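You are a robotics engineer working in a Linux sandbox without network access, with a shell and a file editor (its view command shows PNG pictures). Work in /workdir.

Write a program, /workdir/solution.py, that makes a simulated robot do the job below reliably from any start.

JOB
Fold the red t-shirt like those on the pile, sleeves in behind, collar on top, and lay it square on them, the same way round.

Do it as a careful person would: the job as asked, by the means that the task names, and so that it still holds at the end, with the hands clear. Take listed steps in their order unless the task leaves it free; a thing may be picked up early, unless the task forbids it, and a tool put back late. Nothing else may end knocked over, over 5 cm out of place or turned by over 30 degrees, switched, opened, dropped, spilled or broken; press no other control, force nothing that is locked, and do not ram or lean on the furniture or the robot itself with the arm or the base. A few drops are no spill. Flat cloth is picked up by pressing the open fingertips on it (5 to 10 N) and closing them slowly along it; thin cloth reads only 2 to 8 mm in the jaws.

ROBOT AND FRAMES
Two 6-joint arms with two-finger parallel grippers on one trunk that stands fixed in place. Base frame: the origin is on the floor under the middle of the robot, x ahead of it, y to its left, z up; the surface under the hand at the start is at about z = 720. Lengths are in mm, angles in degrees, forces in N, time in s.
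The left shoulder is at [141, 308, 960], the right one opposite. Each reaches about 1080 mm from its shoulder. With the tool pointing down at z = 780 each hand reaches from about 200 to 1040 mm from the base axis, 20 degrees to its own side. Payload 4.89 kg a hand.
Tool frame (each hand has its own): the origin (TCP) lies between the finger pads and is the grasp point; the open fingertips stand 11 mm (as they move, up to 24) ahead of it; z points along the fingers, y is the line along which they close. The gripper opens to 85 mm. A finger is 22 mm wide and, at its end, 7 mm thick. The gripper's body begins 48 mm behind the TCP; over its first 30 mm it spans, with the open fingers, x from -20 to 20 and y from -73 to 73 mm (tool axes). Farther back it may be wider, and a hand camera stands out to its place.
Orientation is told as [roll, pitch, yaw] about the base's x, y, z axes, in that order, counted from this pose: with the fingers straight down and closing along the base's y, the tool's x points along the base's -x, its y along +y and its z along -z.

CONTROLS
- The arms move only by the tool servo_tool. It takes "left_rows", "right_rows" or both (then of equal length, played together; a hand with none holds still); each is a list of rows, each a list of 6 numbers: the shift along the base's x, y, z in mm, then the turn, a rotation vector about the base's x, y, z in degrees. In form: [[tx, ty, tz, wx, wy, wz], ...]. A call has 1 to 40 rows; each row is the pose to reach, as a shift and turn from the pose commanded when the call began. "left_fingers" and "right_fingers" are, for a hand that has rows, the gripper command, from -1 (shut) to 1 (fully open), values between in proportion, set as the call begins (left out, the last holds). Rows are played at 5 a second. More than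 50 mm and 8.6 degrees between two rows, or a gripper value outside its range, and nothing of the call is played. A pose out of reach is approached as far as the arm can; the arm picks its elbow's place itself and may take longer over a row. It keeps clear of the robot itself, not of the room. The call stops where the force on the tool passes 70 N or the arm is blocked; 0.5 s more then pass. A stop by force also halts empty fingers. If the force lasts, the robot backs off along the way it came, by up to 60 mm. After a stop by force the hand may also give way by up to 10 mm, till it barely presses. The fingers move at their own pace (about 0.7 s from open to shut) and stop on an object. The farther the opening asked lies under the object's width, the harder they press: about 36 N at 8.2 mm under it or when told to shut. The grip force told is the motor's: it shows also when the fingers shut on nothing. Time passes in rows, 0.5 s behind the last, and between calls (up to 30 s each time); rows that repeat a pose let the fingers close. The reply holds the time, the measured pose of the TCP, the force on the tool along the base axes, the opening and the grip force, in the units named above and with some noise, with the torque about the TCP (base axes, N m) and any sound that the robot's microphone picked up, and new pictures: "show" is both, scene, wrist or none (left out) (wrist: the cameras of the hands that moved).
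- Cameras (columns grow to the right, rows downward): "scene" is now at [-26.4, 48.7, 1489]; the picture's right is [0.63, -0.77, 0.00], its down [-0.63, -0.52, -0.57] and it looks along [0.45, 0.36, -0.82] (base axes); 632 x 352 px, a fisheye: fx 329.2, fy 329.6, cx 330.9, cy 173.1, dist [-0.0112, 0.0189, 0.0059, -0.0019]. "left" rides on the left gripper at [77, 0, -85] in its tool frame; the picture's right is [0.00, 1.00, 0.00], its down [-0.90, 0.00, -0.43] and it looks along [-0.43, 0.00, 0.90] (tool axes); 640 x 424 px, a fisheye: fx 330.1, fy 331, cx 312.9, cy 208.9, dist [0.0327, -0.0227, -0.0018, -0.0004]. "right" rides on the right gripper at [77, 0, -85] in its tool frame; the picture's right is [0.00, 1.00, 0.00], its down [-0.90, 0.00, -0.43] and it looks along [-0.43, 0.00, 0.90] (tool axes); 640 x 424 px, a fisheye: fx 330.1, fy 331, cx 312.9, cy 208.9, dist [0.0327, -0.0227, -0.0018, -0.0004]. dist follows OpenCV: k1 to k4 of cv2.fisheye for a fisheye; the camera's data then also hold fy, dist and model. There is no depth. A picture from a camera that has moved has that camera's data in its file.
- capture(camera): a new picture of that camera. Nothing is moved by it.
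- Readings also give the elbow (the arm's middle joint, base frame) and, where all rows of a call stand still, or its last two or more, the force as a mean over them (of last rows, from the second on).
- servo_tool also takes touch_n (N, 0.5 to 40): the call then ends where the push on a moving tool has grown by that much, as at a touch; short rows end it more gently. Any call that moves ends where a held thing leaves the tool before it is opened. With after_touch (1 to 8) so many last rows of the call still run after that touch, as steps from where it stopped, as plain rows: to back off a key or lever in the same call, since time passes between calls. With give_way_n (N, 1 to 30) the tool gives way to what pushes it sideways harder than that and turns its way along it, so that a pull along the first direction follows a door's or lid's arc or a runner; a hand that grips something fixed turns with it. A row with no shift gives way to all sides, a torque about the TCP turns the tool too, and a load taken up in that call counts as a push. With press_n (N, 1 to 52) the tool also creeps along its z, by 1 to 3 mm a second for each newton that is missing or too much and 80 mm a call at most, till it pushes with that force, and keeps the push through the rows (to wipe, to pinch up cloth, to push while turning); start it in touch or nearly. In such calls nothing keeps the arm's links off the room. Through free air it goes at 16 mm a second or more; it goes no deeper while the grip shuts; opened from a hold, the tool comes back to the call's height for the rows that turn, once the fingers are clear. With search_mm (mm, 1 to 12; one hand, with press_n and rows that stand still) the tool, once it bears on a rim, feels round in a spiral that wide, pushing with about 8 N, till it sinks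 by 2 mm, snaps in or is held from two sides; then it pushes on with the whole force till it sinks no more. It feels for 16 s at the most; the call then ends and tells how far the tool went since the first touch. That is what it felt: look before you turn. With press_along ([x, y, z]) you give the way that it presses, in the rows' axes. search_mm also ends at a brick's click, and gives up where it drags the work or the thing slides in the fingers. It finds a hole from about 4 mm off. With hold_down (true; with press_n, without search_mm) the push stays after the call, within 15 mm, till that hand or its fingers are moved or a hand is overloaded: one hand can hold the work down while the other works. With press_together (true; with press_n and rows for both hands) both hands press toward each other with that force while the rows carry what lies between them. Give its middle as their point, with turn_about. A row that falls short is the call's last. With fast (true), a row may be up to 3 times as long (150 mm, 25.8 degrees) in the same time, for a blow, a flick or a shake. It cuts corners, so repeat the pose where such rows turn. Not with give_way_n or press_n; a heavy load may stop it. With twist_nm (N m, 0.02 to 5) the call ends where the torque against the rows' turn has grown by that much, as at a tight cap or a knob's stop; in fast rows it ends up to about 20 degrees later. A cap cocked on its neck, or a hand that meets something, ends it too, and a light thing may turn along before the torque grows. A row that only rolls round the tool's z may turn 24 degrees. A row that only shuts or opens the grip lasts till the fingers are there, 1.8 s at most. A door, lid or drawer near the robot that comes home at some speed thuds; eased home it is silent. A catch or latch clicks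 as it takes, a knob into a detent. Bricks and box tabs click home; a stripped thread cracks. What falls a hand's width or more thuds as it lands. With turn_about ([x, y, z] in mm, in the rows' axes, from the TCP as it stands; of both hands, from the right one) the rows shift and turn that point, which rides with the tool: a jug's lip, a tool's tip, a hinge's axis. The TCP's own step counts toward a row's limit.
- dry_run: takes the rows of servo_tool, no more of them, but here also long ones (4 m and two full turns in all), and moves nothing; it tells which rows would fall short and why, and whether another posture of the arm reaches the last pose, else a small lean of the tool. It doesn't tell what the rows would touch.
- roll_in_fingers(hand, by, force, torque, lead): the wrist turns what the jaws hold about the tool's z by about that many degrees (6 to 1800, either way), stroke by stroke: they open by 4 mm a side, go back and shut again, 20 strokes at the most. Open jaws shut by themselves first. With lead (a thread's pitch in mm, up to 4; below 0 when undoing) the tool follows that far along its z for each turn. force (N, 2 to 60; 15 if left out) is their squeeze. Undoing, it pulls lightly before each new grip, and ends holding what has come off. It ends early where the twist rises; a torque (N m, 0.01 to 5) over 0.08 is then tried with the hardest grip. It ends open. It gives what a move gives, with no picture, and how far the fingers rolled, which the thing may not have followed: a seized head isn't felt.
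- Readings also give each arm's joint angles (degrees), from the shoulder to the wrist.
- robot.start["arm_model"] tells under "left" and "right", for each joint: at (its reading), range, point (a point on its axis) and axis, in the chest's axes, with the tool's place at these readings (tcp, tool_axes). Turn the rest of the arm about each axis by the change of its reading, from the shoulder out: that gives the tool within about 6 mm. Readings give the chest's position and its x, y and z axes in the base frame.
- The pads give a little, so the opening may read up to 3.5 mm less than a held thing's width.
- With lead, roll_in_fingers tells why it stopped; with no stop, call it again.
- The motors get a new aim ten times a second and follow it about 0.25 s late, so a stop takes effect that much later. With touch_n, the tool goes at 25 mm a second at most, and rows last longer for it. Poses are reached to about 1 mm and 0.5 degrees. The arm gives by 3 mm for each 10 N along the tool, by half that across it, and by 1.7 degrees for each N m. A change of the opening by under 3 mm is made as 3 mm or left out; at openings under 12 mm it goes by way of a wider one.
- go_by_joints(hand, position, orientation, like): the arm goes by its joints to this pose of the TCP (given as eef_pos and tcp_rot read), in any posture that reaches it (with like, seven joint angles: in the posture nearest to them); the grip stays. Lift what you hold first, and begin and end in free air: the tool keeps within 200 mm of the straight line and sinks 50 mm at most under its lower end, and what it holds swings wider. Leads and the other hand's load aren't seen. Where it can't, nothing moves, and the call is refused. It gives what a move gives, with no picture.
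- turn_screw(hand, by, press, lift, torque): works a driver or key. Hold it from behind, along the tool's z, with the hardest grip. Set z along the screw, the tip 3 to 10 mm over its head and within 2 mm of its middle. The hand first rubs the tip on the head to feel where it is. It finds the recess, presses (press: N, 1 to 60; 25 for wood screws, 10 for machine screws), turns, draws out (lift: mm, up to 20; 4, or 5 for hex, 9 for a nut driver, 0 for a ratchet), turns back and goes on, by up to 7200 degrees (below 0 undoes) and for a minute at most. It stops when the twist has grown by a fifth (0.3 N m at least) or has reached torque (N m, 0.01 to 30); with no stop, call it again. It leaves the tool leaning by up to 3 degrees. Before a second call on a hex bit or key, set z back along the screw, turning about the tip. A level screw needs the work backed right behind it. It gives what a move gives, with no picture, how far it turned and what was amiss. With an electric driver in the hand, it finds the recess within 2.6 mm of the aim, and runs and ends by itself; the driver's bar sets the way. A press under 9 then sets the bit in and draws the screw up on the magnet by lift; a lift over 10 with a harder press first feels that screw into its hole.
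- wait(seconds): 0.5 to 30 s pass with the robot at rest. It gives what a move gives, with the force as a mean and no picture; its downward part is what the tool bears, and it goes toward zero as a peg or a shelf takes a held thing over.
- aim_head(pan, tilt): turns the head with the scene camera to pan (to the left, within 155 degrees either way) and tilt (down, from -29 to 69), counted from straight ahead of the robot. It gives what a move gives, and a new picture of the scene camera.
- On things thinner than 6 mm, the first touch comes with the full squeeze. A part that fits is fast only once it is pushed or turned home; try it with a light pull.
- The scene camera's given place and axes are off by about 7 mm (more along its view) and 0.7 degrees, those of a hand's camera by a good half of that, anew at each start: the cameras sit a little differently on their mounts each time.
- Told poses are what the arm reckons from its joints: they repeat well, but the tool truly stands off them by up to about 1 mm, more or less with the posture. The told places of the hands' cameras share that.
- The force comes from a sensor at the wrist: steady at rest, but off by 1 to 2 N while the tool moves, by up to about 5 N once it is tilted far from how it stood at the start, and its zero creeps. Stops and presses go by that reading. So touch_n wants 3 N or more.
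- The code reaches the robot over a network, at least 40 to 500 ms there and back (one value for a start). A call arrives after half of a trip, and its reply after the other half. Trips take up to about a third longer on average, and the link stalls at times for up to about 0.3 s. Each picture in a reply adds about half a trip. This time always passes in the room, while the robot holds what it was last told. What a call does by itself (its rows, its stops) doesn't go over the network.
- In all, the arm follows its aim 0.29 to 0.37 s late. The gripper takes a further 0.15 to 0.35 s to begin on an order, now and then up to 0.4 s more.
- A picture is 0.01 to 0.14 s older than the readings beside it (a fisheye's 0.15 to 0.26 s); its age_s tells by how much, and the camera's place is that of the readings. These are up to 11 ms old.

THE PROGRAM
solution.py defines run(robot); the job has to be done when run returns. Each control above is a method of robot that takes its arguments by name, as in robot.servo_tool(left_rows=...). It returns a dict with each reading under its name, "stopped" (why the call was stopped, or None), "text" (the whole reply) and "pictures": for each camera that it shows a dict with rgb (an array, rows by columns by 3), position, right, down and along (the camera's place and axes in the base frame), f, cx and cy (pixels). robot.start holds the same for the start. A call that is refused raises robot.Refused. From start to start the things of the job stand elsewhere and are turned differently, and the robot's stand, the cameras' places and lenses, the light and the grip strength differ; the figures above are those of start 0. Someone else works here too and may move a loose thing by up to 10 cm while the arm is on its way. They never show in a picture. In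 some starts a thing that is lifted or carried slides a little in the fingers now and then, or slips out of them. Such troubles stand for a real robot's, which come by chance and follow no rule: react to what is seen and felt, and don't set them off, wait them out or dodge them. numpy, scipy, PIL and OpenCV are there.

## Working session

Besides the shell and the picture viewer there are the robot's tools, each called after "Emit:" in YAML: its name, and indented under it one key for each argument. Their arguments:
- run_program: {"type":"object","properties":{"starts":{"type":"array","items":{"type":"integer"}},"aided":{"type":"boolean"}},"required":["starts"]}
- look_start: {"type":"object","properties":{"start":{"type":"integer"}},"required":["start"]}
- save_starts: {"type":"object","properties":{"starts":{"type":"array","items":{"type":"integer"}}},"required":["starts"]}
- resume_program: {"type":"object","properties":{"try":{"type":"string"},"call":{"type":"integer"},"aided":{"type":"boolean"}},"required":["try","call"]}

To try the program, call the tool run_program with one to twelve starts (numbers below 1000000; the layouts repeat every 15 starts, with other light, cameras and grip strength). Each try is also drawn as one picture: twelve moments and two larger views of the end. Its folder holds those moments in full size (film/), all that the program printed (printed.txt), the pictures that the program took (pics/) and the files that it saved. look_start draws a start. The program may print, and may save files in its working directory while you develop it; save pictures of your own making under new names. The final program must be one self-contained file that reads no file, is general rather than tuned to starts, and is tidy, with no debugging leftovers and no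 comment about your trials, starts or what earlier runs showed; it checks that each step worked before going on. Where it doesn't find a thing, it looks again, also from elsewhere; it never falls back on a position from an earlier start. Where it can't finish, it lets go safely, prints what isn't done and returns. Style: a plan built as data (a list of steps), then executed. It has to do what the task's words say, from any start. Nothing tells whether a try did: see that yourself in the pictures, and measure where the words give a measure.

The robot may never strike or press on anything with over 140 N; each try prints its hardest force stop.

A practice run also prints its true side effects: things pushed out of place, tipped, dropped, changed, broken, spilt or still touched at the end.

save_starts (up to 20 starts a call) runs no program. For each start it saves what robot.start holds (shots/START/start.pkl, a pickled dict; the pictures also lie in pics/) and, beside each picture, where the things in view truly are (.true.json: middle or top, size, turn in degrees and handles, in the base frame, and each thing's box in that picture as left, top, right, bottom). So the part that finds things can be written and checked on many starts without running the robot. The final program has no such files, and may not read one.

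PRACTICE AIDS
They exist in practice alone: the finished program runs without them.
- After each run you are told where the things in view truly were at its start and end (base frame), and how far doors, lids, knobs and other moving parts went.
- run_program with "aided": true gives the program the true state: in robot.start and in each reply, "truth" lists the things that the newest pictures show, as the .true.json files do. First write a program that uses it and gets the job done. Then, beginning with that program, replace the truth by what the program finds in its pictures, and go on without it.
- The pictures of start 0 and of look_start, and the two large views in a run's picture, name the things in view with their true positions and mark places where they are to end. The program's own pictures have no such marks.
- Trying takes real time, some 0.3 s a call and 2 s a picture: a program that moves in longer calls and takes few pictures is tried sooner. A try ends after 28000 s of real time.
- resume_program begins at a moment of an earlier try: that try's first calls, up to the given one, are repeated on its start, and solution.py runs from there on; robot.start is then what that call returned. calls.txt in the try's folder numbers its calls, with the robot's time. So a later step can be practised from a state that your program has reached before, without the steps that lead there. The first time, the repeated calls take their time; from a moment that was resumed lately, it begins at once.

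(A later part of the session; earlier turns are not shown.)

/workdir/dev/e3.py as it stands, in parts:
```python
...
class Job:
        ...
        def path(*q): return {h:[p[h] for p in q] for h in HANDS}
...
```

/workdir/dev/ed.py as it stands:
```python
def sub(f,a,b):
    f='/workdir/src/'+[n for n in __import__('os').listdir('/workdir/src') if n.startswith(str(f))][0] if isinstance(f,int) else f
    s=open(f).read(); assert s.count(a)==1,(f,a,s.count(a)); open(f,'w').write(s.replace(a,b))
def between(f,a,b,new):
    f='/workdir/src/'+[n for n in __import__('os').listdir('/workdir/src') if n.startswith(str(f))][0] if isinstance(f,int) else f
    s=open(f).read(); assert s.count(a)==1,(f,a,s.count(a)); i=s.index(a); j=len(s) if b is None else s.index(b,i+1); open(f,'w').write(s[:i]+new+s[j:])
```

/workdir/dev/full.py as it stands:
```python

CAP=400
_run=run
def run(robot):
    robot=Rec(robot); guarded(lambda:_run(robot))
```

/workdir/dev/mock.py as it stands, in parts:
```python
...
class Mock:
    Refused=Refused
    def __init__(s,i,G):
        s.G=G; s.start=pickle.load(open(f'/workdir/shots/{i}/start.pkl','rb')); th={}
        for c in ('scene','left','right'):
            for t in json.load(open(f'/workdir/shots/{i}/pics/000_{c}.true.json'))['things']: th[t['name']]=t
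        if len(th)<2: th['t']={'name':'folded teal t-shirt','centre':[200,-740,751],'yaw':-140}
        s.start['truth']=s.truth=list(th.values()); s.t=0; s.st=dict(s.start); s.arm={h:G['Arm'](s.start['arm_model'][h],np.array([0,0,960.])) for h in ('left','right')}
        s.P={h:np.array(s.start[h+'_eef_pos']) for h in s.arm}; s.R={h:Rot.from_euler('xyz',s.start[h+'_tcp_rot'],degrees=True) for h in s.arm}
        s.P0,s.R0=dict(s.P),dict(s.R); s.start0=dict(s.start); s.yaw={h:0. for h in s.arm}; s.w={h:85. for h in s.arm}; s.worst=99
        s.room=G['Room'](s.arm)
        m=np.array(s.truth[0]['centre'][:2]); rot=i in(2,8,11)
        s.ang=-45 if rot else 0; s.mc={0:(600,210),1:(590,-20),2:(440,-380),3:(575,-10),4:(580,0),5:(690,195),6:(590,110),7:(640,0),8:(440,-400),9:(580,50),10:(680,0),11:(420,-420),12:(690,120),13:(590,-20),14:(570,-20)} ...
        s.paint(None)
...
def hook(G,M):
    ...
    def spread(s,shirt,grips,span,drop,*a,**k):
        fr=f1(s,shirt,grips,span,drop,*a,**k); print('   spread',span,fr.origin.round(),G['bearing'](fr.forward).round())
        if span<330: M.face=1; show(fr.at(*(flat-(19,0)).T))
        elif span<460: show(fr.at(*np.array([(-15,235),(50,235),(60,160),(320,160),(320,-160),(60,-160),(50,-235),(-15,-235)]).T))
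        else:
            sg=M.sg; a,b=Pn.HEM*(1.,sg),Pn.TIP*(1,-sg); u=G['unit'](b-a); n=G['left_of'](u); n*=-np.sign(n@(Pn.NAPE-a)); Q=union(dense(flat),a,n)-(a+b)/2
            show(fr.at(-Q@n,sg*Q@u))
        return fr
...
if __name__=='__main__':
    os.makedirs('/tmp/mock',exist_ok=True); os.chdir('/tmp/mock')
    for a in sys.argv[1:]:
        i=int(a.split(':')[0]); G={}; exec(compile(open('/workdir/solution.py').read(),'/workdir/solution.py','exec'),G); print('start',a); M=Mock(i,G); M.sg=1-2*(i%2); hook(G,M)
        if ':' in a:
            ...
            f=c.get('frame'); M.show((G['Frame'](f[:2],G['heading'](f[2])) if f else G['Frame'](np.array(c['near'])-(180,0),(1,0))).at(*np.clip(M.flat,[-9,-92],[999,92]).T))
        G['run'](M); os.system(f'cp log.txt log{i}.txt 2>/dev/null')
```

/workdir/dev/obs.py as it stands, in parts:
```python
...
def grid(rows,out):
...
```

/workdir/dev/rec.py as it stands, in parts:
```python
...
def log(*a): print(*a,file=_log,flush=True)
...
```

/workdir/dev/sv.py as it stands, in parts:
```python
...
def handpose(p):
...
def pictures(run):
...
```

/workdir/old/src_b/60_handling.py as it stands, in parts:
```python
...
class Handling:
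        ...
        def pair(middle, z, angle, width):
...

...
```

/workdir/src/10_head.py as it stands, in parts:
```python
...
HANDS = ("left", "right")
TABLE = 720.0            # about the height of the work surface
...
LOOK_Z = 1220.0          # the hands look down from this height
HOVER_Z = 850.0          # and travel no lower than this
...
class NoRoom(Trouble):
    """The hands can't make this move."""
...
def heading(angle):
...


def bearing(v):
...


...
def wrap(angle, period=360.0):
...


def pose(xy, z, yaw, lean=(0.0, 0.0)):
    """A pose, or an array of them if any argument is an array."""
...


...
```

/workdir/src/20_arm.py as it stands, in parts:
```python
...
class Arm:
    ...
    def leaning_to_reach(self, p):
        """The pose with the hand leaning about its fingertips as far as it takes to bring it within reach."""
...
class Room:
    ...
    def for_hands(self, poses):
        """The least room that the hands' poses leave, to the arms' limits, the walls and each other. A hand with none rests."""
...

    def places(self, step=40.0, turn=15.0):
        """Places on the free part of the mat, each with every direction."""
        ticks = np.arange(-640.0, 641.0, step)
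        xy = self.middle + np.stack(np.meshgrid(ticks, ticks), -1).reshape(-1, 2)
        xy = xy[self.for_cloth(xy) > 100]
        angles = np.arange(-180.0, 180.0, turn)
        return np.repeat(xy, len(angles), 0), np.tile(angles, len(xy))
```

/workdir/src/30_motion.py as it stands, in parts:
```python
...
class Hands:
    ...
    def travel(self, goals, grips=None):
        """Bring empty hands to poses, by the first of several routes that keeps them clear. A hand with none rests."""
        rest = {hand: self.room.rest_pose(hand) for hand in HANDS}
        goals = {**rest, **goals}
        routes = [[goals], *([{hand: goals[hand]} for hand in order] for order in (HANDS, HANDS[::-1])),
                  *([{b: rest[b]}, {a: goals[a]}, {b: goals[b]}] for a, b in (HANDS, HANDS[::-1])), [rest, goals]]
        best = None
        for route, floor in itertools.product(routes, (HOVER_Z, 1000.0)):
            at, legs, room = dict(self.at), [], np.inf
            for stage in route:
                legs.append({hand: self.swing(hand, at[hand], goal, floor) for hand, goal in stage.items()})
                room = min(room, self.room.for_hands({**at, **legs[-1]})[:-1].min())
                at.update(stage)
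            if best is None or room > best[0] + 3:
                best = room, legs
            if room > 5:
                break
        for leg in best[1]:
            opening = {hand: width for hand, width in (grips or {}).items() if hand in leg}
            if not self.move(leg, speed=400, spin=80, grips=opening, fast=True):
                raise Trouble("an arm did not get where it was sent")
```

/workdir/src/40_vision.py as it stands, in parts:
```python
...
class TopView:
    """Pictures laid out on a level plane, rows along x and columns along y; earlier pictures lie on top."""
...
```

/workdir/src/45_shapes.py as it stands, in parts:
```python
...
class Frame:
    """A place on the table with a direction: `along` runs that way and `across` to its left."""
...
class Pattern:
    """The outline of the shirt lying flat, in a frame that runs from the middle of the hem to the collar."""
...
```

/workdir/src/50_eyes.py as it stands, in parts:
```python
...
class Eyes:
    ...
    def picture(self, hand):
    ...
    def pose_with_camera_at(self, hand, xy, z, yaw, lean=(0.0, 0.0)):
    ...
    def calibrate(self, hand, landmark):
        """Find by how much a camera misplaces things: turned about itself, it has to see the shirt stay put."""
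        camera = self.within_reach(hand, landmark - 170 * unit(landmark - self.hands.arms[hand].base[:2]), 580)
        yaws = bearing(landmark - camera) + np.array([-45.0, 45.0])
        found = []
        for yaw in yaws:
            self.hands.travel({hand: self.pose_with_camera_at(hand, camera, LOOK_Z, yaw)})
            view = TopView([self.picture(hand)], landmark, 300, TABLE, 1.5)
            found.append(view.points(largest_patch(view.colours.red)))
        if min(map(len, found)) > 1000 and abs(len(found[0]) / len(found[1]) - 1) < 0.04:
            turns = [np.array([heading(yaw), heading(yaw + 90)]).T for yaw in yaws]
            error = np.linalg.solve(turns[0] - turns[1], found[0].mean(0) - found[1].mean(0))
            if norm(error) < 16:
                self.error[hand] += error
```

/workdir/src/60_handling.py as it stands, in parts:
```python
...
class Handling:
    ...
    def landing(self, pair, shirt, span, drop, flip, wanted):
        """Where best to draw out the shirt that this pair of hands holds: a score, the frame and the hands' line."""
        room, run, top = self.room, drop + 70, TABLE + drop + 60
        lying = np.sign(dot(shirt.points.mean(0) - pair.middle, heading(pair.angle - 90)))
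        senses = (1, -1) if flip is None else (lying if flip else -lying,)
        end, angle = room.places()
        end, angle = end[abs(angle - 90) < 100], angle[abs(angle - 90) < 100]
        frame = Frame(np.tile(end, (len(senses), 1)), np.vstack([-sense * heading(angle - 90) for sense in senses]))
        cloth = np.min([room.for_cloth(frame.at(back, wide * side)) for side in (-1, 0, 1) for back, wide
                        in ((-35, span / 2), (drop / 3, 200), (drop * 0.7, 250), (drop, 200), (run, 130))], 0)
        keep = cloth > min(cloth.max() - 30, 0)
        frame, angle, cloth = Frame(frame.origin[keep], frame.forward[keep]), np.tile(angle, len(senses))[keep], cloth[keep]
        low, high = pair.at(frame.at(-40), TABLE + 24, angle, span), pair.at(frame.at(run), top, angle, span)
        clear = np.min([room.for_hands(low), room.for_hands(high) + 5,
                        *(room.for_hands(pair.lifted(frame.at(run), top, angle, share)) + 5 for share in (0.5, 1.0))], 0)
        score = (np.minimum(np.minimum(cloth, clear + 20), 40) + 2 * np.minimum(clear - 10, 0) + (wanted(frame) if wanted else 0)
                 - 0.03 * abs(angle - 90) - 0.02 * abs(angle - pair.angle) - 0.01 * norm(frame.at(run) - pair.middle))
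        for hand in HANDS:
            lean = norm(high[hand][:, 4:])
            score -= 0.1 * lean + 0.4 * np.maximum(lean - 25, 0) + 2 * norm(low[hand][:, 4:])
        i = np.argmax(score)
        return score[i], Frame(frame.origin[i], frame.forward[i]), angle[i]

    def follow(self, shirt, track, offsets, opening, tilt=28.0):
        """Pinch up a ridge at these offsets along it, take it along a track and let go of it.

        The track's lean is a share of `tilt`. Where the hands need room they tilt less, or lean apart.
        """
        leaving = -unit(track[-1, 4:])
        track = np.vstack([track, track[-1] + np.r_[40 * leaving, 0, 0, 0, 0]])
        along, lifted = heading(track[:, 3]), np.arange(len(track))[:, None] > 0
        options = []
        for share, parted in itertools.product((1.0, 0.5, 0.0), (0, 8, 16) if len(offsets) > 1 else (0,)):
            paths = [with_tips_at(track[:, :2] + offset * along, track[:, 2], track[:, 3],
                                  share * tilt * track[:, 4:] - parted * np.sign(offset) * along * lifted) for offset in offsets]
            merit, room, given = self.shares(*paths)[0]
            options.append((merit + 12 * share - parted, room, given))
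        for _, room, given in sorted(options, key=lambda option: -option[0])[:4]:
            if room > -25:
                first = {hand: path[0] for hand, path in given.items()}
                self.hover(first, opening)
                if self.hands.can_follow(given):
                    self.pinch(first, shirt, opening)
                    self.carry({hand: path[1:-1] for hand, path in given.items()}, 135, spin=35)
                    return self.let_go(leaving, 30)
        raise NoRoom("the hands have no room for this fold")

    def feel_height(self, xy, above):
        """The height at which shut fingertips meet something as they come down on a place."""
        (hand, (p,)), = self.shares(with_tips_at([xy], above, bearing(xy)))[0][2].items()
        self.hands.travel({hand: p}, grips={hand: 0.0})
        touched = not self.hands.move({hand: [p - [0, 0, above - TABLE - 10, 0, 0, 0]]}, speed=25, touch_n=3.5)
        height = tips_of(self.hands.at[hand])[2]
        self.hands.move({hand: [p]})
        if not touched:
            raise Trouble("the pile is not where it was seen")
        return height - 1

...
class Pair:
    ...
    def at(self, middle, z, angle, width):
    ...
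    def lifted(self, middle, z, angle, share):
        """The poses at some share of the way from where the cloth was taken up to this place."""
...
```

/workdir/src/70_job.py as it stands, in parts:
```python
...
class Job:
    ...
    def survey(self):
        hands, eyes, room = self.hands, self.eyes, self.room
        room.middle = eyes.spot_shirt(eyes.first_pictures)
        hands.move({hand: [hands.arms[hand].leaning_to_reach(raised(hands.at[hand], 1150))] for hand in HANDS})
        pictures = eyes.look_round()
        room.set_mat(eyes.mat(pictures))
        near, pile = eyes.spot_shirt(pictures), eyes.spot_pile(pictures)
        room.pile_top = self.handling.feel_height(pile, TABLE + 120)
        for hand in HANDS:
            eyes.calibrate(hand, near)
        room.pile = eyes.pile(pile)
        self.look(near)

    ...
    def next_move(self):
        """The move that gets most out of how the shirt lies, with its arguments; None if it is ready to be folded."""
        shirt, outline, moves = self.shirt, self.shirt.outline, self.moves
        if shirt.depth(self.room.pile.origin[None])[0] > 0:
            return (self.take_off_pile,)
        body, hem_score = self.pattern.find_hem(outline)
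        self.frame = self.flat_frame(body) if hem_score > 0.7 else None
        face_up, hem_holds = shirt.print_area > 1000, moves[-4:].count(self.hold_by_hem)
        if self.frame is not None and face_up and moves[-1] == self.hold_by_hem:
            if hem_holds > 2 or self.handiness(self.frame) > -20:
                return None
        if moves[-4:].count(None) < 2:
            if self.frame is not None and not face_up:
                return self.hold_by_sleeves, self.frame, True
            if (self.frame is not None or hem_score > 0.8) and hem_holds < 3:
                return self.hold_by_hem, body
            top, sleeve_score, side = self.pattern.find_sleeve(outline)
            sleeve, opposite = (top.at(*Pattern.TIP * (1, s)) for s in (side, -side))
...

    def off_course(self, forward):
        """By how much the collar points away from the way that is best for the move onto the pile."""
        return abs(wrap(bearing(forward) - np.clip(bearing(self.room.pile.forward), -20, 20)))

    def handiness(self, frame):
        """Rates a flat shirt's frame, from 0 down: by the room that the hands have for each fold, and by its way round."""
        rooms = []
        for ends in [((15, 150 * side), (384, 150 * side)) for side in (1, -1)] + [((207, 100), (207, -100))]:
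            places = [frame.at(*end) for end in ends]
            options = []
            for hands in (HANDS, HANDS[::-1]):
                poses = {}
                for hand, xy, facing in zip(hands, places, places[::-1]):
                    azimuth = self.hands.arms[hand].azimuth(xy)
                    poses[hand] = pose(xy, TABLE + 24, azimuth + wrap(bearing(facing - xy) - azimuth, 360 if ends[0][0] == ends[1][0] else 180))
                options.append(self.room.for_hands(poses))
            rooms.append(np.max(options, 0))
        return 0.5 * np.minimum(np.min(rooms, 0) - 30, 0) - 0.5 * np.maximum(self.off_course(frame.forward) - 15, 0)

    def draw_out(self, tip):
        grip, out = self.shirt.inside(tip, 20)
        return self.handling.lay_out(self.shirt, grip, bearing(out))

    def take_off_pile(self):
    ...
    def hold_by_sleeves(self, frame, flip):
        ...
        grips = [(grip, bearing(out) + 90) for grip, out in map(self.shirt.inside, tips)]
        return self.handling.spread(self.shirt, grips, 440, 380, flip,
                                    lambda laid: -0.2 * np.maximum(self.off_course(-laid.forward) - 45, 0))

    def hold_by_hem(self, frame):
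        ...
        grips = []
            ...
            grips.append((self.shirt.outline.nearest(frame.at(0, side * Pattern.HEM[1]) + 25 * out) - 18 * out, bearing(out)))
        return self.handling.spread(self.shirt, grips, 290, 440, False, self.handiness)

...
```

```bash
cd /workdir && python3 - <<'E'
import sys; sys.path.insert(0,'dev')
from ed import *
sub(60,"speed=25, touch_n=3.5)\n        height","speed=9, touch_n=3.5)\n        height")
sub(60,"return height - 1","return height + 1")
sub(70,"self.handling.feel_height(pile, TABLE + 120)","self.handling.feel_height(pile, TABLE + 110)")
sub(60,"if room > -25:","if room > -20:")
sub(30,"""        for leg in best[1]:
""","""        if best[0] < min(self.room.for_hands(self.at), 0) - 25:
            raise NoRoom("the hands have no clear way there")
        for leg in best[1]:
""")
sub('dev/mock.py',"s.ang=-45 if rot else 0; s.mc={0:(600,210),1:(590,-20),2:(440,-380)","s.ang=-44.5 if rot else 0; s.mc={0:(632,247),1:(590,-20),2:(481,-351)")
sub('dev/mock.py',"8:(440,-400)","8:(377,-398)")
sub('dev/mock.py',"11:(420,-420)","11:(407,-496)")
sub('dev/mock.py',"'centre':[200,-740,751],'yaw':-140}","'centre':{8:[218,-753,751],11:[173,-756,751]}[i%15],'yaw':{8:-145,11:-111}[i%15]}")
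E
python3 dev/build.py dev/full.py && (python3 dev/mock.py 0 2 5 8 11 12 2>&1 | cut -c1-220)
```

```text
start 0
   spread 470 [793. 325.] 165.0
   spread 440 [753. 285.] -180.0
   spread 290 [393. 285.] 0.0
The folded shirt lies on the pile.
t 222.2
start 2
   spread 470 [ 720. -113.] -150.0
   spread 440 [720. -73.] -150.0
   spread 290 [ 400. -193.] 0.0
The folded shirt lies on the pile.
t 220.6
start 5
   spread 470 [850. 235.] 165.0
   spread 440 [850. 195.] 165.0
   spread 290 [410. 195.] 0.0
The folded shirt lies on the pile.
t 223.4
start 8
   spread 470 [ 416. -320.] 30.0
   spread 440 [ 456. -360.] 45.0
   tight -18 108 hold_by_hem row 5 8 gap -8 [7 1] [(20, 407), (196, 290)] [[765, -243, 811, 0, 15, -14], [528, -102, 935, -75, -1, 3]]
   tight -32 117 hold_by_hem row 4 17 gap -22 [7 5] [(16, 416), (204, 333)] [[802, -222, 938, 18, 21, -18], [573, -110, 941, -72, 0, 0]]
   spread 290 [376. -40.] -30.0
The folded shirt lies on the pile.
t 231.0
start 11
   spread 470 [ 367. -378.] 15.0
   tight -29 96 hold_by_sleeves row 8 9 gap -19 [ 4 16] [(204, 82), (204, 234)] [[294, -233, 840, 14, 0, 0], [531, -643, 840, 33, 0, 0]]
   spread 440 [ 447. -418.] 30.0
   tight -25 98 hold_by_sleeves row 1 8 gap -15 [ 4 15] [(163, 165), (204, 234)] [[294, -233, 987, 14, 0, 0], [531, -643, 840, 33, 0, 0]]
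   tight -24 113 hold_by_hem row 15 16 gap -14 [ 7 13] [(12, 397), (174, 398)] [[190, -383, 1219, -75, 3, -16], [433, -530, 1220, 15, 0, 0]]
   tight -55 117 hold_by_hem row 3 4 gap -45 [ 4 14] [(28, 397), (204, 398)] [[163, -368, 1219, -75, 3, -16], [459, -545, 1220, 15, 0, 0]]
   tight -37 119 hold_by_hem row 0 17 gap -27 [ 4 14] [(36, 374), (204, 374)] [[182, -353, 1196, -75, 2, -13], [464, -520, 1196, 15, 0, 0]]
   spread 290 [567. -18.] -120.0
   tight -24 137 hold_by_hem row 15 16 gap -14 [ 7 13] [(12, 397), (175, 398)] [[190, -383, 1219, -75, 3, -16], [433, -530, 1220, 15, 0, 0]]
   tight -55 141 hold_by_hem row 3 4 gap -45 [ 4 14] [(28, 397), (204, 398)] [[163, -368, 1219, -75, 3, -16], [459, -545, 1220, 15, 0, 0]]
   tight -38 142 hold_by_hem row 0 17 gap -28 [ 4 14] [(36, 374), (204, 374)] [[183, -353, 1196, -75, 2, -13], [464, -520, 1196, 15, 0, 0]]
   spread 290 [567. -18.] -120.0
   tight -24 160 hold_by_hem row 15 16 gap -14 [ 7 13] [(12, 397), (174, 398)] [[190, -383, 1219, -75, 3, -16], [433, -530, 1220, 15, 0, 0]]
   tight -55 164 hold_by_hem row 3 4 gap -45 [ 4 14] [(28, 397), (204, 398)] [[163, -368, 1219, -75, 3, -16], [459, -545, 1220, 15, 0, 0]]
   tight -38 165 hold_by_hem row 0 17 gap -28 [ 4 14] [(36, 374), (204, 374)] [[182, -353, 1196, -75, 2, -13], [464, -520, 1196, 15, 0, 0]]
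   spread 290 [567. -18.] -120.0
   tight -21 180 fold_side row 13 14 gap -11 [8 9] [(24, 196), (204, 313)] [[469, -382, 811, -120, 2, -4], [650, -65, 811, 60, 0, 0]]
Could not fold its left side in behind: the hands have no room for this fold.
   tight -56 183 fold_side row 6 8 gap -46 [8 9] [(16, 232), (204, 313)] [[469, -382, 869, -120, 2, -4], [650, -65, 811, 60, 0, 0]]
   tight -56 186 fold_side row 5 8 gap -46 [8 9] [(9, 232), (204, 311)] [[469, -382, 900, -120, 2, -4], [650, -65, 838, 60, 0, 0]]
   tight -11 192 fold_side row 0 9 gap 103 [ 7 14] [(-11, 232), (204, 398)] [[469, -382, 976, -120, 2, -4], [290, -783, 1220, -58, 0, 0]]
   spread 470 [ 407. -378.] 15.0
   tight -20 270 hold_by_sleeves row 12 13 gap -10 [ 4 14] [(104, 338), (88, 338)] [[277, -197, 1160, -17, 0, 0], [277, -639, 1160, 7, 0, 0]]
   tight -14 274 hold_by_sleeves row 0 3 gap -4 [ 4 14] [(110, 338), (94, 338)] [[277, -189, 1160, -17, 0, 0], [277, -647, 1160, 7, 0, 0]]
   spread 440 [ 727. -418.] -180.0
   tight -21 281 hold_by_sleeves row 1 9 gap 295 [13 15] [(-21, 429), (112, 396)] [[764, -179, 993, -17, 6, -5], [767, -655, 993, 7, 0, 0]]
   spread 290 [ 367. -378.] 15.0
   spread 290 [ 367. -378.] 15.0
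   spread 290 [ 367. -378.] 15.0
   tight -11 361 fold_side row 8 19 gap -1 [ 7 14] [(20, 161), (204, 346)] [[376, -429, 904, 15, 3, -7], [729, -336, 904, 15, 0, 0]]
late
t 412.6
start 12
   spread 470 [810. 321.] 165.0
   spread 440 [810. 281.] 165.0
   spread 290 [410. 281.] 0.0
   spread 290 [410. 281.] 0.0
   spread 290 [410. 281.] 0.0
The folded shirt lies on the pile.
t 233.2
```

```bash
cd /workdir && grep -n -A22 ">> fold_side" /tmp/mock/log11.txt | head -60 | cut -c1-220
```

```text
135:>> fold_side 1 25
136-#117 [7] t=177.4 n=10 right=-0.06  |r 290 -784 1220.0 r -0 0 -58 F 0 0 0 w40.0
137-#118 [7] t=179.8 n=8 left=-0.06  |l 469 -382 811.2 r 3 -2 -120 F 0 0 0 w40.0
138-#119 [7] t=183.4 n=14 right=-0.06  |r 650 -65 811.1 r -0 0 60 F 0 0 0 w40.0
139-   dry: -14 would fall short{'left': np.float64(21.0), 'right': np.float64(16.0)}
140-  = can_follow False
141-!! trouble in fold_side the hands have no room for this fold
142-#120 [7] t=185.8 n=8 left=0.18  |l 469 -382 900.0 r 3 -2 -120 F 0 0 0 w50.0
143-#121 [7] t=188.2 n=8 right=0.18  |r 650 -65 900.0 r -0 0 60 F 0 0 0 w50.0
144-  = put_down None
145-#122 [7] t=191.8 n=14 right=1.0  |r 290 -784 1220.0 r -0 0 -58 F 0 0 0 w85.0
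146-#123 [7] t=194.4 n=9 left=1.0  |l 444 -52 1220.0 r -11 6 -20 F 0 0 0 w85.0
147-#124 [7] t=197.2 n=10 right=1.0  |r 375 -244 1220.0 r 11 6 -19 F 0 0 0 w85.0
148-OBS fold_side 126 [ 470.6 -163.2] area 144572.0 print 3804.0 {'centre': [566.0, -467.0, 746.0], 'top_z': 793.0, 'own_corners': [[573.0, -485.0, 721.0], [595.0, -422.0, 721.0], [609.0, -382.0, 725.0], [552.0, -565.0, 
149-CTX 126 {'at': [444.0, -52.0, 1220.0], 'right': [375.0, -244.0, 1220.0], 'error': {'left': [-13.34, -5.44], 'right': [-0.02, -0.05]}, 'mat': [406.6, -498.0, 45.46, 1197.1, 796.6], 'pile': [171.0, -753.3, -20.87, 226.
150-  = find_hem (F([588.3  -1.3] -119.8) 1.00)
151-  = neck [ 384.6 -357.6]
152-  = flat_frame F([588.3  -1.3] -119.8)
153-  = find_sleeve (F([588.9  -0.1] -119.9) 1.00 1)
154->> hold_by_sleeves F([588.9  -0.1] -119.9) False
155-!! trouble in hold_by_sleeves the hands don't get at both places
156-#127 [7] t=199.2 n=6 left=0.18  |l 444 -52 1220.0 r -11 6 -20 F 0 0 0 w50.0
157-#128 [7] t=201.2 n=6 right=0.18  |r 375 -244 1220.0 r 11 6 -19 F 0 0 0 w50.0
--
287:>> fold_side 1 25
288-#225 [13] t=355.2 n=8 right=-0.06 left=-0.06  |l 337 -286 811.2 r -0 -0 15 F 0 0 0 w40.0 |r 689 -189 811.1 r 0 0 15 F 0 0 0 w40.0
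289-   dry: -11 ok{'left': np.float64(28.0), 'right': np.float64(28.0)}
290-  = can_follow True
291-  = has_moved False
292-  = has_moved False
293-#228 [13] t=356.2 n=1   |l 337 -286 765.2 r -0 -0 15 F 0 0 0 w40.0 |r 689 -189 765.1 r 0 0 15 F 0 0 0 w40.0
294-#229 [13] t=358.2 n=6 touch_n=6 touch |r 689 -189 737.1 r 0 0 15 F 0 0 0 w40.0
295-#230 [13] t=360.2 n=6 touch_n=6 touch |l 337 -286 737.2 r -0 -0 15 F 0 0 0 w40.0
296-#231 [13] t=361.2 n=1 right=-1.0 left=-1.0  |l 337 -286 744.1 r -0 -0 15 F 0 0 0 w4.0 |r 689 -189 744.1 r 0 0 15 F 0 0 0 w4.0
297-#232 [13] t=365.8 n=19   |l 327 -251 753.1 r -28 -0 15 F 0 0 0 w4.0 |r 679 -154 753.2 r -28 -0 15 F 0 0 0 w4.0
298-#233 [13] t=368.4 n=9 right=-0.29 left=-0.29  |l 317 -212 843.1 r -28 -0 15 F 0 0 0 w30.000000000000004 |r 669 -116 843.2 r -28 -0 15 F 0 0 0 w30.000000000000004
299-#234 [13] t=370.8 n=8 left=1.0 right=1.0  |l 468 -83 1220.0 r -16 -6 -28 F 0 0 0 w85.0 |r 447 -367 1220.0 r 11 6 -29 F 0 0 0 w85.0
300-OBS fold_side 236 [ 538.8 -333.3] area 111544.0 print 3800.0 {'centre': [566.0, -467.0, 746.0], 'top_z': 793.0, 'own_corners': [[573.0, -485.0, 721.0], [595.0, -422.0, 721.0], [609.0, -382.0, 725.0], [552.0, -565.0, 
301-CTX 236 {'at': [468.0, -83.0, 1220.0], 'right': [447.0, -367.0, 1220.0], 'error': {'left': [-13.34, -5.44], 'right': [-0.02, -0.05]}, 'mat': [406.6, -498.0, 45.46, 1197.1, 796.6], 'pile': [171.0, -753.3, -20.87, 226.
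302-  = edge (F([ 511.8 -210.1] 105.3) 0.61)
303-  = edge (F([ 339.3 -355.3] -165.1) 0.62)
304-  = neck [ 734.  -245.6]
305:>> fold_side -1 0
306-#237 [14] t=373.4 n=9 left=-0.06 right=-0.06  |l 378 -439 811.1 r -8 -1 15 F 0 0 0 w40.0 |r 732 -349 811.1 r 0 -0 15 F 0 0 0 w40.0
307-   dry: -4 ok{'left': np.float64(16.0), 'right': np.float64(0.0)}
308-  = can_follow True
309-  = has_moved False
310-  = has_moved False
311-#240 [14] t=374.4 n=1   |l 378 -439 765.1 r -8 -1 15 F 0 0 0 w40.0 |r 732 -349 765.1 r 0 -0 15 F 0 0 0 w40.0
312-#241 [14] t=376.4 n=6 touch_n=6 touch |l 378 -439 737.1 r -8 -1 15 F 0 0 0 w40.0
313-#242 [14] t=378.4 n=6 touch_n=6 touch |r 732 -349 737.1 r 0 -0 15 F 0 0 0 w40.0
314-#243 [14] t=379.4 n=1 left=-1.0 right=-1.0  |l 378 -439 744.1 r -8 -1 15 F 0 0 0 w4.0 |r 732 -349 744.2 r 0 -0 15 F 0 0 0 w4.0
315-#244 [14] t=383.8 n=18   |l 378 -439 755.7 r -8 -1 15 F 0 0 0 w4.0 |r 732 -349 756.0 r 0 -0 15 F 0 0 0 w4.0
316-#245 [14] t=386.4 n=9 left=-0.29 right=-0.29  |l 387 -475 845.0 r -16 -1 15 F 0 0 0 w30.000000000000004 |r 742 -387 846.0 r 0 -0 15 F 0 0 0 w30.000000000000004
317-#246 [14] t=388.8 n=8 left=1.0 right=1.0  |l 459 -94 1220.0 r -17 -8 -31 F 0 0 0 w85.0 |r 443 -394 1220.0 r 11 6 -31 F 0 0 0 w85.0
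318-OBS fold_side 248 [ 541.8 -308.3] area 79008.0 print 3812.0 {'centre': [566.0, -467.0, 746.0], 'top_z': 793.0, 'own_corners': [[573.0, -485.0, 721.0], [595.0, -422.0, 721.0], [609.0, -382.0, 725.0], [552.0, -565.0, 7
319-CTX 248 {'at': [459.0, -94.0, 1220.0], 'right': [443.0, -395.0, 1220.0], 'error': {'left': [-13.34, -5.44], 'right': [-0.02, -0.05]}, 'mat': [406.6, -498.0, 45.46, 1197.1, 796.6], 'pile': [171.0, -753.3, -20.87, 226.
320-  = edge (F([ 549.4 -402.3] -75.2) 0.65)
321-  = edge (F([ 342.1 -365.1] -165.1) 1.28)
322-  = neck [ 736.4 -254.7]
```

```bash
cd /workdir && python3 - <<'E'
import sys; sys.path.insert(0,'dev')
from ed import *
between(50,"        found = []\n        for yaw in yaws:","\n\n\n" if False else None,'''        views = []
        for yaw in yaws:
            self.hands.travel({hand: self.pose_with_camera_at(hand, camera, LOOK_Z, yaw)})
            views.append(TopView([self.picture(hand)], landmark, 300, TABLE, 1.5))
        first, second = (view.colours.red.astype(np.float32) for view in views)
        inner = np.s_[16:-16, 16:-16]
        both = ndimage.binary_erosion(views[0].seen & views[1].seen, np.ones((33, 33))).astype(np.float32)
        if (second * both).sum() > 3000:
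            misfit = cv2.matchTemplate(first, second[inner], cv2.TM_SQDIFF, mask=both[inner])
            shift = 1.5 * (np.array(np.unravel_index(misfit.argmin(), misfit.shape)) - 16)
            turns = [np.array([heading(yaw), heading(yaw + 90)]).T for yaw in yaws]
            self.error[hand] += np.linalg.solve(turns[0] - turns[1], shift)

''')
sub(60,"for share in (0.5, 1.0))], 0)","for share in (0.15, 0.5, 1.0))], 0)")
sub(60,"""        clear = np.min([room.for_hands(low), room.for_hands(high) + 5,
                        *(room.for_hands(pair.lifted(frame.at(run), top, angle, share)) + 5 for share in (0.15, 0.5, 1.0))], 0)""","""        clear = np.min([room.for_hands(low), room.for_hands(high) + 5,
                        *(room.for_hands(pair.lifted(frame.at(run), top, angle, share)) + 5 for share in (0.25, 0.5, 1.0))], 0)""")
sub(70,"self.handiness(self.frame) > -20","self.handiness(self.frame) > -25")
E
tail -25 src/50_eyes.py; head -3 src/60_handling.py
cat > dev/c1.py <<'E'
import sys,re; sys.path.insert(0,'/workdir/dev')
from sv import *
for r in sys.argv[1:]:
    P=pictures('/workdir/runs/'+r); L=open(f'/workdir/runs/{r}/log.txt').read()
    print(r,[(q[0],q[1],q[2]) for q in P][:20]); print(re.search(r"'error': (\{.*?\})",L).group(1))
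E
python3 dev/c1.py 014_start8; cat dev/sv.py
```

```text
                continue
            ring = view.outline(patch).ring
            if not len(view.cut_off(patch)) and norm(ring.mean(0) - near) < 60:
                shape = folded_shape(ring)
                return Rectangle(shape.origin, shape.forward, *(shape.size + 12))
            near = ring.mean(0)
        raise Trouble("the pile is not wholly in sight")

    def calibrate(self, hand, landmark):
        """Find by how much a camera misplaces things: turned about itself, it has to see the shirt stay put."""
        camera = self.within_reach(hand, landmark - 170 * unit(landmark - self.hands.arms[hand].base[:2]), 580)
        yaws = bearing(landmark - camera) + np.array([-45.0, 45.0])
        views = []
        for yaw in yaws:
            self.hands.travel({hand: self.pose_with_camera_at(hand, camera, LOOK_Z, yaw)})
            views.append(TopView([self.picture(hand)], landmark, 300, TABLE, 1.5))
        first, second = (view.colours.red.astype(np.float32) for view in views)
        inner = np.s_[16:-16, 16:-16]
        both = ndimage.binary_erosion(views[0].seen & views[1].seen, np.ones((33, 33))).astype(np.float32)
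        if (second * both).sum() > 3000:
            misfit = cv2.matchTemplate(first, second[inner], cv2.TM_SQDIFF, mask=both[inner])
            shift = 1.5 * (np.array(np.unravel_index(misfit.argmin(), misfit.shape)) - 16)
            turns = [np.array([heading(yaw), heading(yaw + 90)]).T for yaw in yaws]
            self.error[hand] += np.linalg.solve(turns[0] - turns[1], shift)



# ---------------------------------------------------------------- handling cloth
014_start8 [(0, 'start', 'scene'), (0, 'start', 'right'), (0, 'start', 'left'), (3, 'survey', 'left'), (4, 'survey', 'right'), (6, 'survey', 'left'), (7, 'survey', 'right'), (9, 'survey', 'left'), (10, 'survey', 'right'), (15, 'survey', 'left'), (17, 'survey', 'left'), (19, 'survey', 'right'), (21, 'survey', 'right'), (23, 'survey', 'right'), (25, 'survey', 'left'), (26, 'survey', 'right')]
{'left': [7.66, -10.45], 'right': [5.57, -7.28]}
import sys; sys.path.insert(0,'/workdir/dev')
from obs import *
def handpose(p):
    A=np.array([p['right'],p['down'],p['along']]); B=np.array([[0,1,0],[-.903,0,-.43],[-.43,0,.903]])
    T=A.T@B; pos=np.array(p['position'])-T@np.array([77,0,-85.])
    R=Rotation.from_matrix(T*[-1,1,-1]); return pose_from_reading(pos,R.as_euler('xyz',degrees=True),0)
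def pictures(run):
    for n,tag,res in stream(run+'/shots.pkl'):
        for c,p in res['pictures'].items(): yield n,tag,c,Picture(p,None if c=='scene' else handpose(p)),res
if __name__=='__main__':
    rows=[]
    for r in sys.argv[2:]:
        ps=[p for n,tag,c,p,res in pictures(r) if tag=='start' and n>0][:6]
        rows.append([cv2.resize(p.rgb,(320,212)) for p in ps])
    grid(rows,sys.argv[1])
```

```bash
cd /workdir && cat > dev/c1.py <<'E'
import sys,re; sys.path.insert(0,'/workdir/dev')
from sv import *
rows=[]
for r in sys.argv[1:]:
    P=[q for q in pictures('/workdir/runs/'+r) if q[0]>12][:4]; L=open(f'/workdir/runs/{r}/log.txt').read()
    print(r,re.search(r"'error': (\{.*?\})",L).group(1)); lm=np.array(eval(re.search(r"'near': (\[.*?\])",L).group(1))); row=[]
    for a,b in (P[:2],P[2:]):
        views=[TopView([q[3]],lm,300,TABLE,1.5) for q in (a,b)]; yaws=[handpose(q[4]['pictures'][q[2]])[3] for q in (a,b)]
        first, second = (view.colours.red.astype(np.float32) for view in views)
        inner = np.s_[16:-16, 16:-16]
        both = ndimage.binary_erosion(views[0].seen & views[1].seen, np.ones((33, 33))).astype(np.float32)
        misfit = cv2.matchTemplate(first, second[inner], cv2.TM_SQDIFF, mask=both[inner])
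        shift = 1.5 * (np.array(np.unravel_index(misfit.argmin(), misfit.shape)) - 16)
        turns = [np.array([heading(yaw), heading(yaw + 90)]).T for yaw in yaws]
        print('  ',a[2],(second*both).sum(),misfit.min().round(),np.linalg.solve(turns[0] - turns[1], shift).round(1))
        row+=[cv2.resize(v.rgb[::-1,::-1],(250,250)) for v in views]
    rows.append(row)
grid(rows,'/workdir/view/a.png')
E
python3 dev/c1.py 014_start8 014_start11 014_start2 014_start0
```

```text
014_start8 {'left': [7.66, -10.45], 'right': [5.57, -7.28]}
   left 15088.0 273.0 [ 7.5 -9.2]
   right 15478.0 117.0 [ 5.4 -7.3]
014_start11 {'left': [0.0, 0.0], 'right': [-2.85, 2.1]}
   left 4903.0 51.0 [-3.6 -6.5]
   right 16023.0 140.0 [-2.4  1.8]
014_start2 {'left': [-8.59, 0.88], 'right': [2.93, -1.15]}
   left 16259.0 169.0 [-8.5  0.7]
   right 15549.0 196.0 [ 3.1 -0.6]
014_start0 {'left': [-2.31, 3.64], 'right': [0.2, 7.93]}
   left 15949.0 154.0 [-2.1  3.9]
   right 14421.0 247.0 [1.2 6.7]
```

View /workdir/view/a.png

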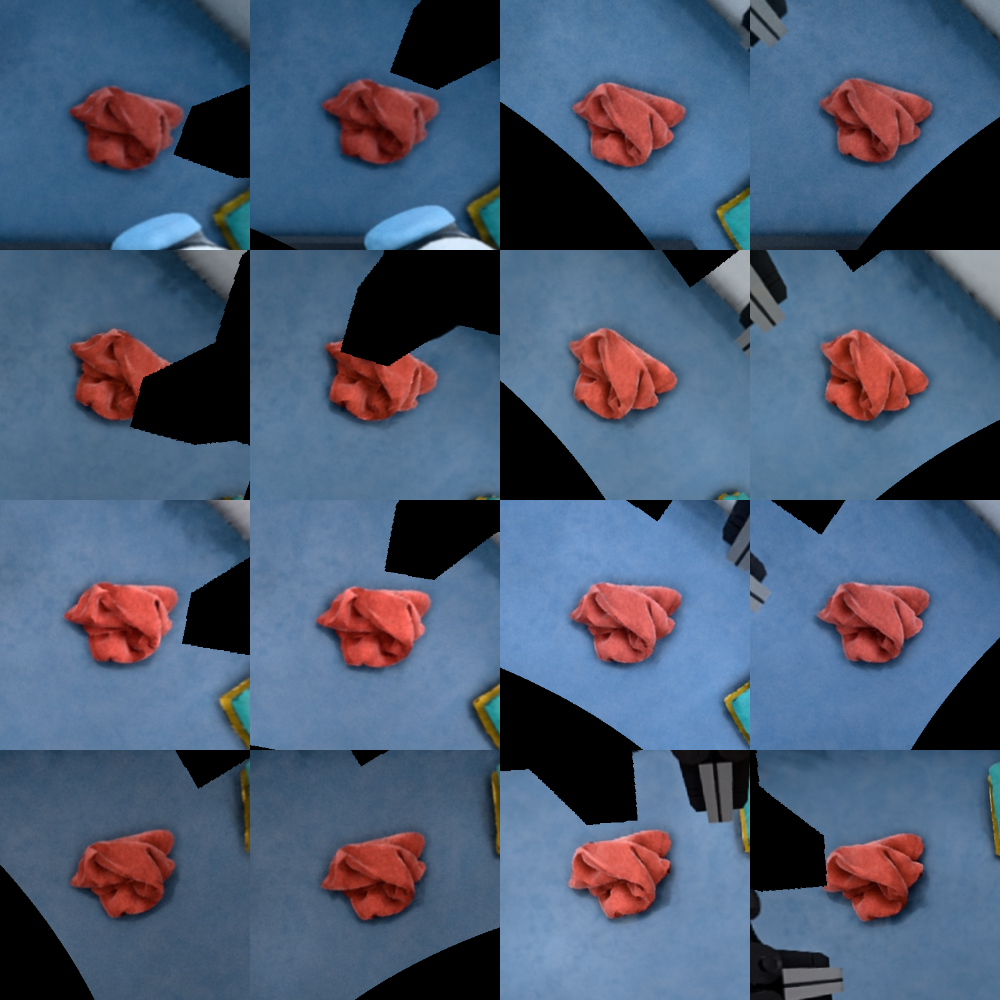

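```bash
cd /workdir && python3 - <<'E'
import sys; sys.path.insert(0,'dev')
from ed import *
between(50,"        if (second * both).sum() > 3000:",None,'''        misfit = cv2.matchTemplate(first, second[inner], cv2.TM_SQDIFF, mask=both[inner])
        if misfit.min() < 0.05 * (second * both).sum() - 100:
            shift = 1.5 * (np.array(np.unravel_index(misfit.argmin(), misfit.shape)) - 16)
            turns = [np.array([heading(yaw), heading(yaw + 90)]).T for yaw in yaws]
            self.error[hand] += np.linalg.solve(turns[0] - turns[1], shift)

''')
E
sed -i 's/^CAP=.*/CAP=380/' dev/full.py; python3 dev/build.py dev/full.py && (python3 dev/mock.py 3 8 2>&1 | cut -c1-220); grep -m1 CTX /tmp/mock/log8.txt | cut -c1-300
```

```text
start 3
   spread 470 [815. 150.] -180.0
   spread 440 [855. 110.] -180.0
   spread 290 [375. 230.] -15.0
The folded shirt lies on the pile.
t 183.0
start 8
   spread 470 [ 416. -320.] 30.0
   spread 440 [ 456. -360.] 45.0
   tight -36 118 hold_by_hem row 3 4 gap -26 [ 2 14] [(33, 398), (202, 398)] [[174, -313, 1220, -75, 1, -8], [469, -486, 1220, 15, 0, 0]]
   tight -21 120 hold_by_hem row 0 17 gap -11 [ 2 14] [(50, 374), (203, 374)] [[193, -297, 1196, -75, 1, -6], [474, -462, 1196, 15, 0, 0]]
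   spread 290 [576.  40.] -120.0
   tight -36 142 hold_by_hem row 3 4 gap -26 [ 2 14] [(33, 398), (202, 398)] [[174, -313, 1220, -75, 1, -8], [469, -486, 1220, 15, 0, 0]]
   tight -21 143 hold_by_hem row 0 17 gap -11 [ 2 14] [(50, 374), (203, 374)] [[193, -297, 1196, -75, 1, -6], [474, -462, 1196, 15, 0, 0]]
   spread 290 [576.  40.] -120.0
   tight -35 165 hold_by_hem row 3 4 gap -25 [ 2 14] [(33, 398), (202, 398)] [[174, -313, 1220, -74, 1, -8], [469, -486, 1220, 16, 0, 0]]
   tight -21 167 hold_by_hem row 0 17 gap -11 [ 2 14] [(50, 374), (204, 374)] [[193, -297, 1196, -74, 1, -6], [474, -462, 1196, 16, 0, 0]]
   spread 290 [576.  40.] -120.0
Could not fold its left side in behind: the hands have no room for this fold.
   spread 470 [ 376. -360.] 15.0
   tight -10 257 hold_by_sleeves row 14 17 gap 295 [2 1] [(204, 338), (-10, 338)] [[440, 112, 1160, -37, 0, 0], [215, -258, 1160, -18, 0, 0]]
   tight -21 261 hold_by_sleeves row 2 3 gap 351 [2 1] [(204, 338), (-21, 338)] [[471, 132, 1160, -51, 0, 0], [125, -215, 1160, -31, 0, 0]]
   tight -42 262 hold_by_sleeves row 3 15 gap 335 [2 1] [(204, 308), (-42, 226)] [[545, 47, 1048, -51, 0, 0], [210, -288, 1048, -31, 0, 0]]
   spread 440 [ 616. -360.] 135.0
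   spread 290 [376. -40.] -30.0
late
t 393.0
CTX 26 {'at': [384.0, -145.0, 1220.0], 'right': [408.0, -450.0, 1220.0], 'error': {'left': [0.0, 0.0], 'right': [0.0, 0.0]}, 'mat': [376.4, -399.7, 45.47, 1196.6, 796.1], 'pile': [215.1, -749.2, -54.97, 226.3, 188.0], 'top': 764.0000000002594, 'near': [434.0, -427.0], 'z': 725.0, 'frame': None, 'lai
```

```bash
cd /workdir && python3 - <<'E'
import sys; sys.path.insert(0,'dev')
from ed import *
sub(20,'''    def places(self, step''','''    def for_two(self, places, z, period=180):
        """The room for two hands over two places, turned along the line between them, for both ways to share them."""
        rooms = []
        for hands in (HANDS, HANDS[::-1]):
            poses = {}
            for hand, xy, facing in zip(hands, places, places[::-1]):
                azimuth = self.arms[hand].azimuth(xy)
                poses[hand] = pose(xy, z, azimuth + wrap(bearing(facing - xy) - azimuth, period))
                if z > HOVER_Z:
                    poses[hand] = self.arms[hand].leaning_to_reach(poses[hand])
            rooms.append(self.for_hands(poses))
        return np.array(rooms)

    def places(self, step''')
between(70,"    def off_course(self, forward):","    def draw_out(self",'''    def off_course(self, forward):
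        """By how much the collar points away from the way that is best for the move onto the pile with both hands."""
        pile = self.room.pile
        two_handed = self.room.for_two([pile.at(-90, 70), pile.at(-90, -70)], HOVER_Z + 50, 360).max() > -20
        return abs(wrap(bearing(forward) - np.clip(bearing(pile.forward), -20, 20))) * two_handed

    def handiness(self, frame):
        """Rates a flat shirt's frame, from 0 down: by the room that the hands have for each fold, and by its way round."""
        low, high = TABLE + 24, TABLE + 185
        folds = [np.minimum(*(self.room.for_two([frame.at(15, across * side), frame.at(384, across * side)], z)
                              for across, z in ((120, low), (-50, high)))) for side in (1, -1)]
        folds.append(self.room.for_two([frame.at(207, 75), frame.at(207, -75)], low, 360))
        room = np.min(np.max(folds, 1), 0)
        return 0.4 * np.minimum(room - 25, 0) + np.minimum(room, 0) - np.clip(0.6 * (self.off_course(frame.forward) - 15), 0, 45)

    def hem_room(self, frame):
        return self.room.for_two([frame.at(0, side * Pattern.HEM[1]) for side in (1, -1)], TABLE + 24)

    def promise(self, frame):
        """Like handiness, but also good where either hand gets at either corner of the hem: from there it can be turned round."""
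        return np.maximum(self.handiness(frame), np.minimum(self.hem_room(frame).min(0) - 20, 0) - 30)

''')
sub(70,'''        return self.handling.spread(self.shirt, grips, 440, 380, flip,
                                    lambda laid: -0.2 * np.maximum(self.off_course(-laid.forward) - 45, 0))
''','''
        def wanted(laid):
            body = Frame(laid.at(330), -laid.forward)
            return np.minimum(self.hem_room(body).max(0) - 30, 0) - 0.2 * np.maximum(self.off_course(body.forward) - 45, 0)

        return self.handling.spread(self.shirt, grips, 440, 380, flip, wanted)
''')
sub(70,"290, 440, False, self.handiness)","290, 440, False, self.promise)")
# mock: both faces and both senses
sub('dev/mock.py',"if span<330: M.face=1; show","if span>=460: M.face=M.up\n        elif span>330: M.face=1\n        if span<330: M.face=1; show")
sub('dev/mock.py',"M.sg=1-2*(i%2); hook","M.sg=1-2*(i//15%2); M.up=i//30%2; hook")
sub('dev/mock.py',"def __init__(s,i,G):\n","def __init__(s,i,G):\n        i%=15\n")
sub('dev/mock.py',"os.makedirs('/tmp/mock',exist_ok=True); os.chdir('/tmp/mock')","os.makedirs(f'/tmp/mock/{os.getpid()}',exist_ok=True); os.chdir(f'/tmp/mock/{os.getpid()}')")
sub('dev/mock.py',"cp log.txt log{i}.txt","cp log.txt ../log{i}.txt")
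sub('dev/mock.py',"print('   spread',span,fr.origin.round(),G['bearing'](fr.forward).round())","print('   spread',span,fr.origin.round(),G['bearing'](fr.forward).round(),end=';')")
sub('dev/mock.py',"        G['run'](M);","        t0=__import__('time').process_time(); G['run'](M); print('   one-handed' if '>> turn_onto' in open('log.txt').read() else '   two-handed','cpu',round(__import__('time').process_time()-t0));")
E
cat > dev/mockall.sh <<'E'
#!/bin/bash
# mockall.sh starts... : two at a time
export OMP_NUM_THREADS=1 OPENBLAS_NUM_THREADS=1
printf '%s\n' "$@" | xargs -P2 -I{} sh -c 'python3 /workdir/dev/mock.py {} > /tmp/mock/out{}.txt 2>&1'
for s in "$@"; do cat /tmp/mock/out$s.txt | sed 's/   spread//g' | tr '\n' ' ' | sed 's/   tight/\n   tight/g; s/The folded shirt lies on the pile./OK/' | cut -c1-${W:-230}; echo; done
E
chmod +x dev/mockall.sh; python3 dev/build.py dev/full.py && dev/mockall.sh 2 17 32 47 8 23 38 53 11 26 41 56
```

```text
start 2  470 [ 720. -113.] -150.0; 440 [720. -73.] -150.0; 290 [400. -73.] -15.0;OK t 220.4    one-handed cpu 10 

start 17  470 [ 720. -113.] -150.0; 440 [720. -73.] -150.0; 290 [400. -73.] -15.0;OK t 220.0    one-handed cpu 9 

start 32  470 [ 720. -113.] -150.0; 440 [ 440. -313.] 45.0;
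   tight -17 114 hold_by_hem row 3 4 gap -7 [ 2 14] [(48, 397), (186, 398)] [[237, -305, 1219, -75, 3, -12], [533, -479, 1220, 15, 0, 0]]  290 [640.  47.] -120.0; 290 [400. -73.] -15.0;OK t 250.8    one-handed cpu 11 

start 47  470 [ 720. -113.] -150.0; 440 [ 440. -353.] 30.0;
   tight -17 113 hold_by_hem row 3 4 gap -7 [ 2 14] [(48, 397), (186, 398)] [[237, -305, 1219, -75, 3, -12], [533, -479, 1220, 15, 0, 0]]  290 [640.  47.] -120.0; 290 [400. -73.] -15.0;OK t 250.6    one-handed cpu 11 

start 8  470 [ 416. -320.] 30.0; 440 [ 336. -320.] 15.0; 290 [ 656. -320.] 135.0;OK t 226.2    one-handed cpu 10 

start 23  470 [ 416. -320.] 30.0; 440 [ 376. -320.] 0.0; 290 [ 656. -320.] 135.0;OK t 220.0    one-handed cpu 9 

start 38  470 [ 416. -320.] 30.0; 440 [ 616. -320.] 120.0; 290 [ 656. -320.] 135.0;OK t 229.2    one-handed cpu 10 

start 53  470 [ 416. -320.] 30.0; 440 [ 616. -320.] 120.0; 290 [ 656. -320.] 135.0;OK t 226.6    one-handed cpu 9 

start 11  470 [ 367. -378.] 15.0; 440 [ 367. -418.] 15.0; 290 [ 647. -418.] 135.0;
   tight -18 137 fold_side row 7 9 gap -8 [ 6 15] [(175, 43), (204, 211)] [[272, -280, 817, -45, 0, 0], [533, -537, 817, -45, 0, 0]] OK t 221.6    one-handed cpu 10 

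start 26  470 [ 367. -378.] 15.0;
   tight -10 93 hold_by_sleeves row 8 9 gap 0 [ 4 16] [(198, 100), (204, 152)] [[307, -239, 840, 1, 0, 0], [429, -697, 840, 19, 0, 0]]  440 [ 407. -458.] 15.0; 290 [ 647. -418.] 135.0;
   tight -19 138 fold_side row 7 9 gap -9 [ 6 15] [(175, 43), (204, 211)] [[272, -280, 817, -44, 0, 0], [533, -537, 817, -44, 0, 0]] 
   tight -8 140 fold_side row 1 8 gap 2 [ 4 15] [(125, 169), (204, 273)] [[272, -280, 991, -44, 0, 0], [533, -537, 991, -44, 0, 0]] OK t 221.8    one-handed cpu 9 

start 41  470 [ 367. -378.] 15.0;
   tight -30 85 hold_by_sleeves row 14 15 gap -20 [ 1 14] [(144, 338), (23, 338)] [[237, -157, 1160, -180, 0, 0], [237, -600, 1160, 18, 0, 0]] 
   tight -34 89 hold_by_sleeves row 1 3 gap -24 [ 3 13] [(141, 338), (37, 338)] [[237, -141, 1160, -180, 0, 0], [237, -615, 1160, 18, 0, 0]]  440 [ 687. -378.] -180.0;
   tight -9 96 hold_by_sleeves row 1 12 gap 303 [13 15] [(-9, 414), (156, 394)] [[727, -141, 1000, -180, 0, 0], [727, -615, 1000, 18, 0, 0]]  290 [ 407. -298.] 0.0; 290 [ 407. -298.] 0.0; 290 [ 407. -298.] 0.0;Could not fold its l
   tight -31 302 hold_by_sleeves row 13 14 gap -21 [ 1 14] [(138, 338), (23, 338)] [[237, -157, 1160, -182, 0, 0], [237, -599, 1160, 19, 0, 0]] 
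   tight -34 305 hold_by_sleeves row 1 3 gap -24 [ 3 13] [(135, 338), (37, 338)] [[237, -141, 1160, -182, 0, 0], [237, -615, 1160, 19, 0, 0]]  440 [ 687. -378.] -180.0; 290 [ 407. -298.] 0.0; 290 [ 407. -298.] 0.0; 290 [ 407. -298

start 56  470 [ 367. -378.] 15.0;
   tight -24 84 hold_by_sleeves row 12 13 gap -14 [ 4 14] [(105, 338), (88, 338)] [[277, -196, 1160, -14, 0, 0], [277, -640, 1160, 4, 0, 0]] 
   tight -18 88 hold_by_sleeves row 0 3 gap -8 [ 4 14] [(110, 338), (94, 338)] [[277, -189, 1160, -14, 0, 0], [277, -647, 1160, 4, 0, 0]]  440 [ 727. -418.] -180.0;
   tight -21 96 hold_by_sleeves row 1 9 gap 295 [13 15] [(-21, 429), (112, 396)] [[764, -179, 993, -14, 6, -5], [767, -655, 993, 4, 0, 0]]  290 [ 407. -298.] 0.0; 290 [ 407. -298.] 0.0; 290 [ 407. -298.] 0.0;Could not fold its lef
   tight -20 300 hold_by_sleeves row 12 13 gap -10 [ 4 14] [(105, 338), (88, 338)] [[277, -196, 1160, -17, 0, 0], [277, -640, 1160, 4, 0, 0]] 
   tight -14 303 hold_by_sleeves row 0 3 gap -4 [ 4 14] [(110, 338), (94, 338)] [[277, -189, 1160, -17, 0, 0], [277, -647, 1160, 4, 0, 0]]  440 [ 727. -418.] -180.0;
   tight -21 311 hold_by_sleeves row 1 9 gap 295 [13 15] [(-21, 429), (112, 396)] [[764, -179, 993, -17, 6, -5], [767, -655, 993, 4, 0, 0]]  290 [ 407. -298.] 0.0; 290 [ 407. -298.] 0.0; 290 [ 407. -298.] 0.0;late t 383.2    two-h
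```

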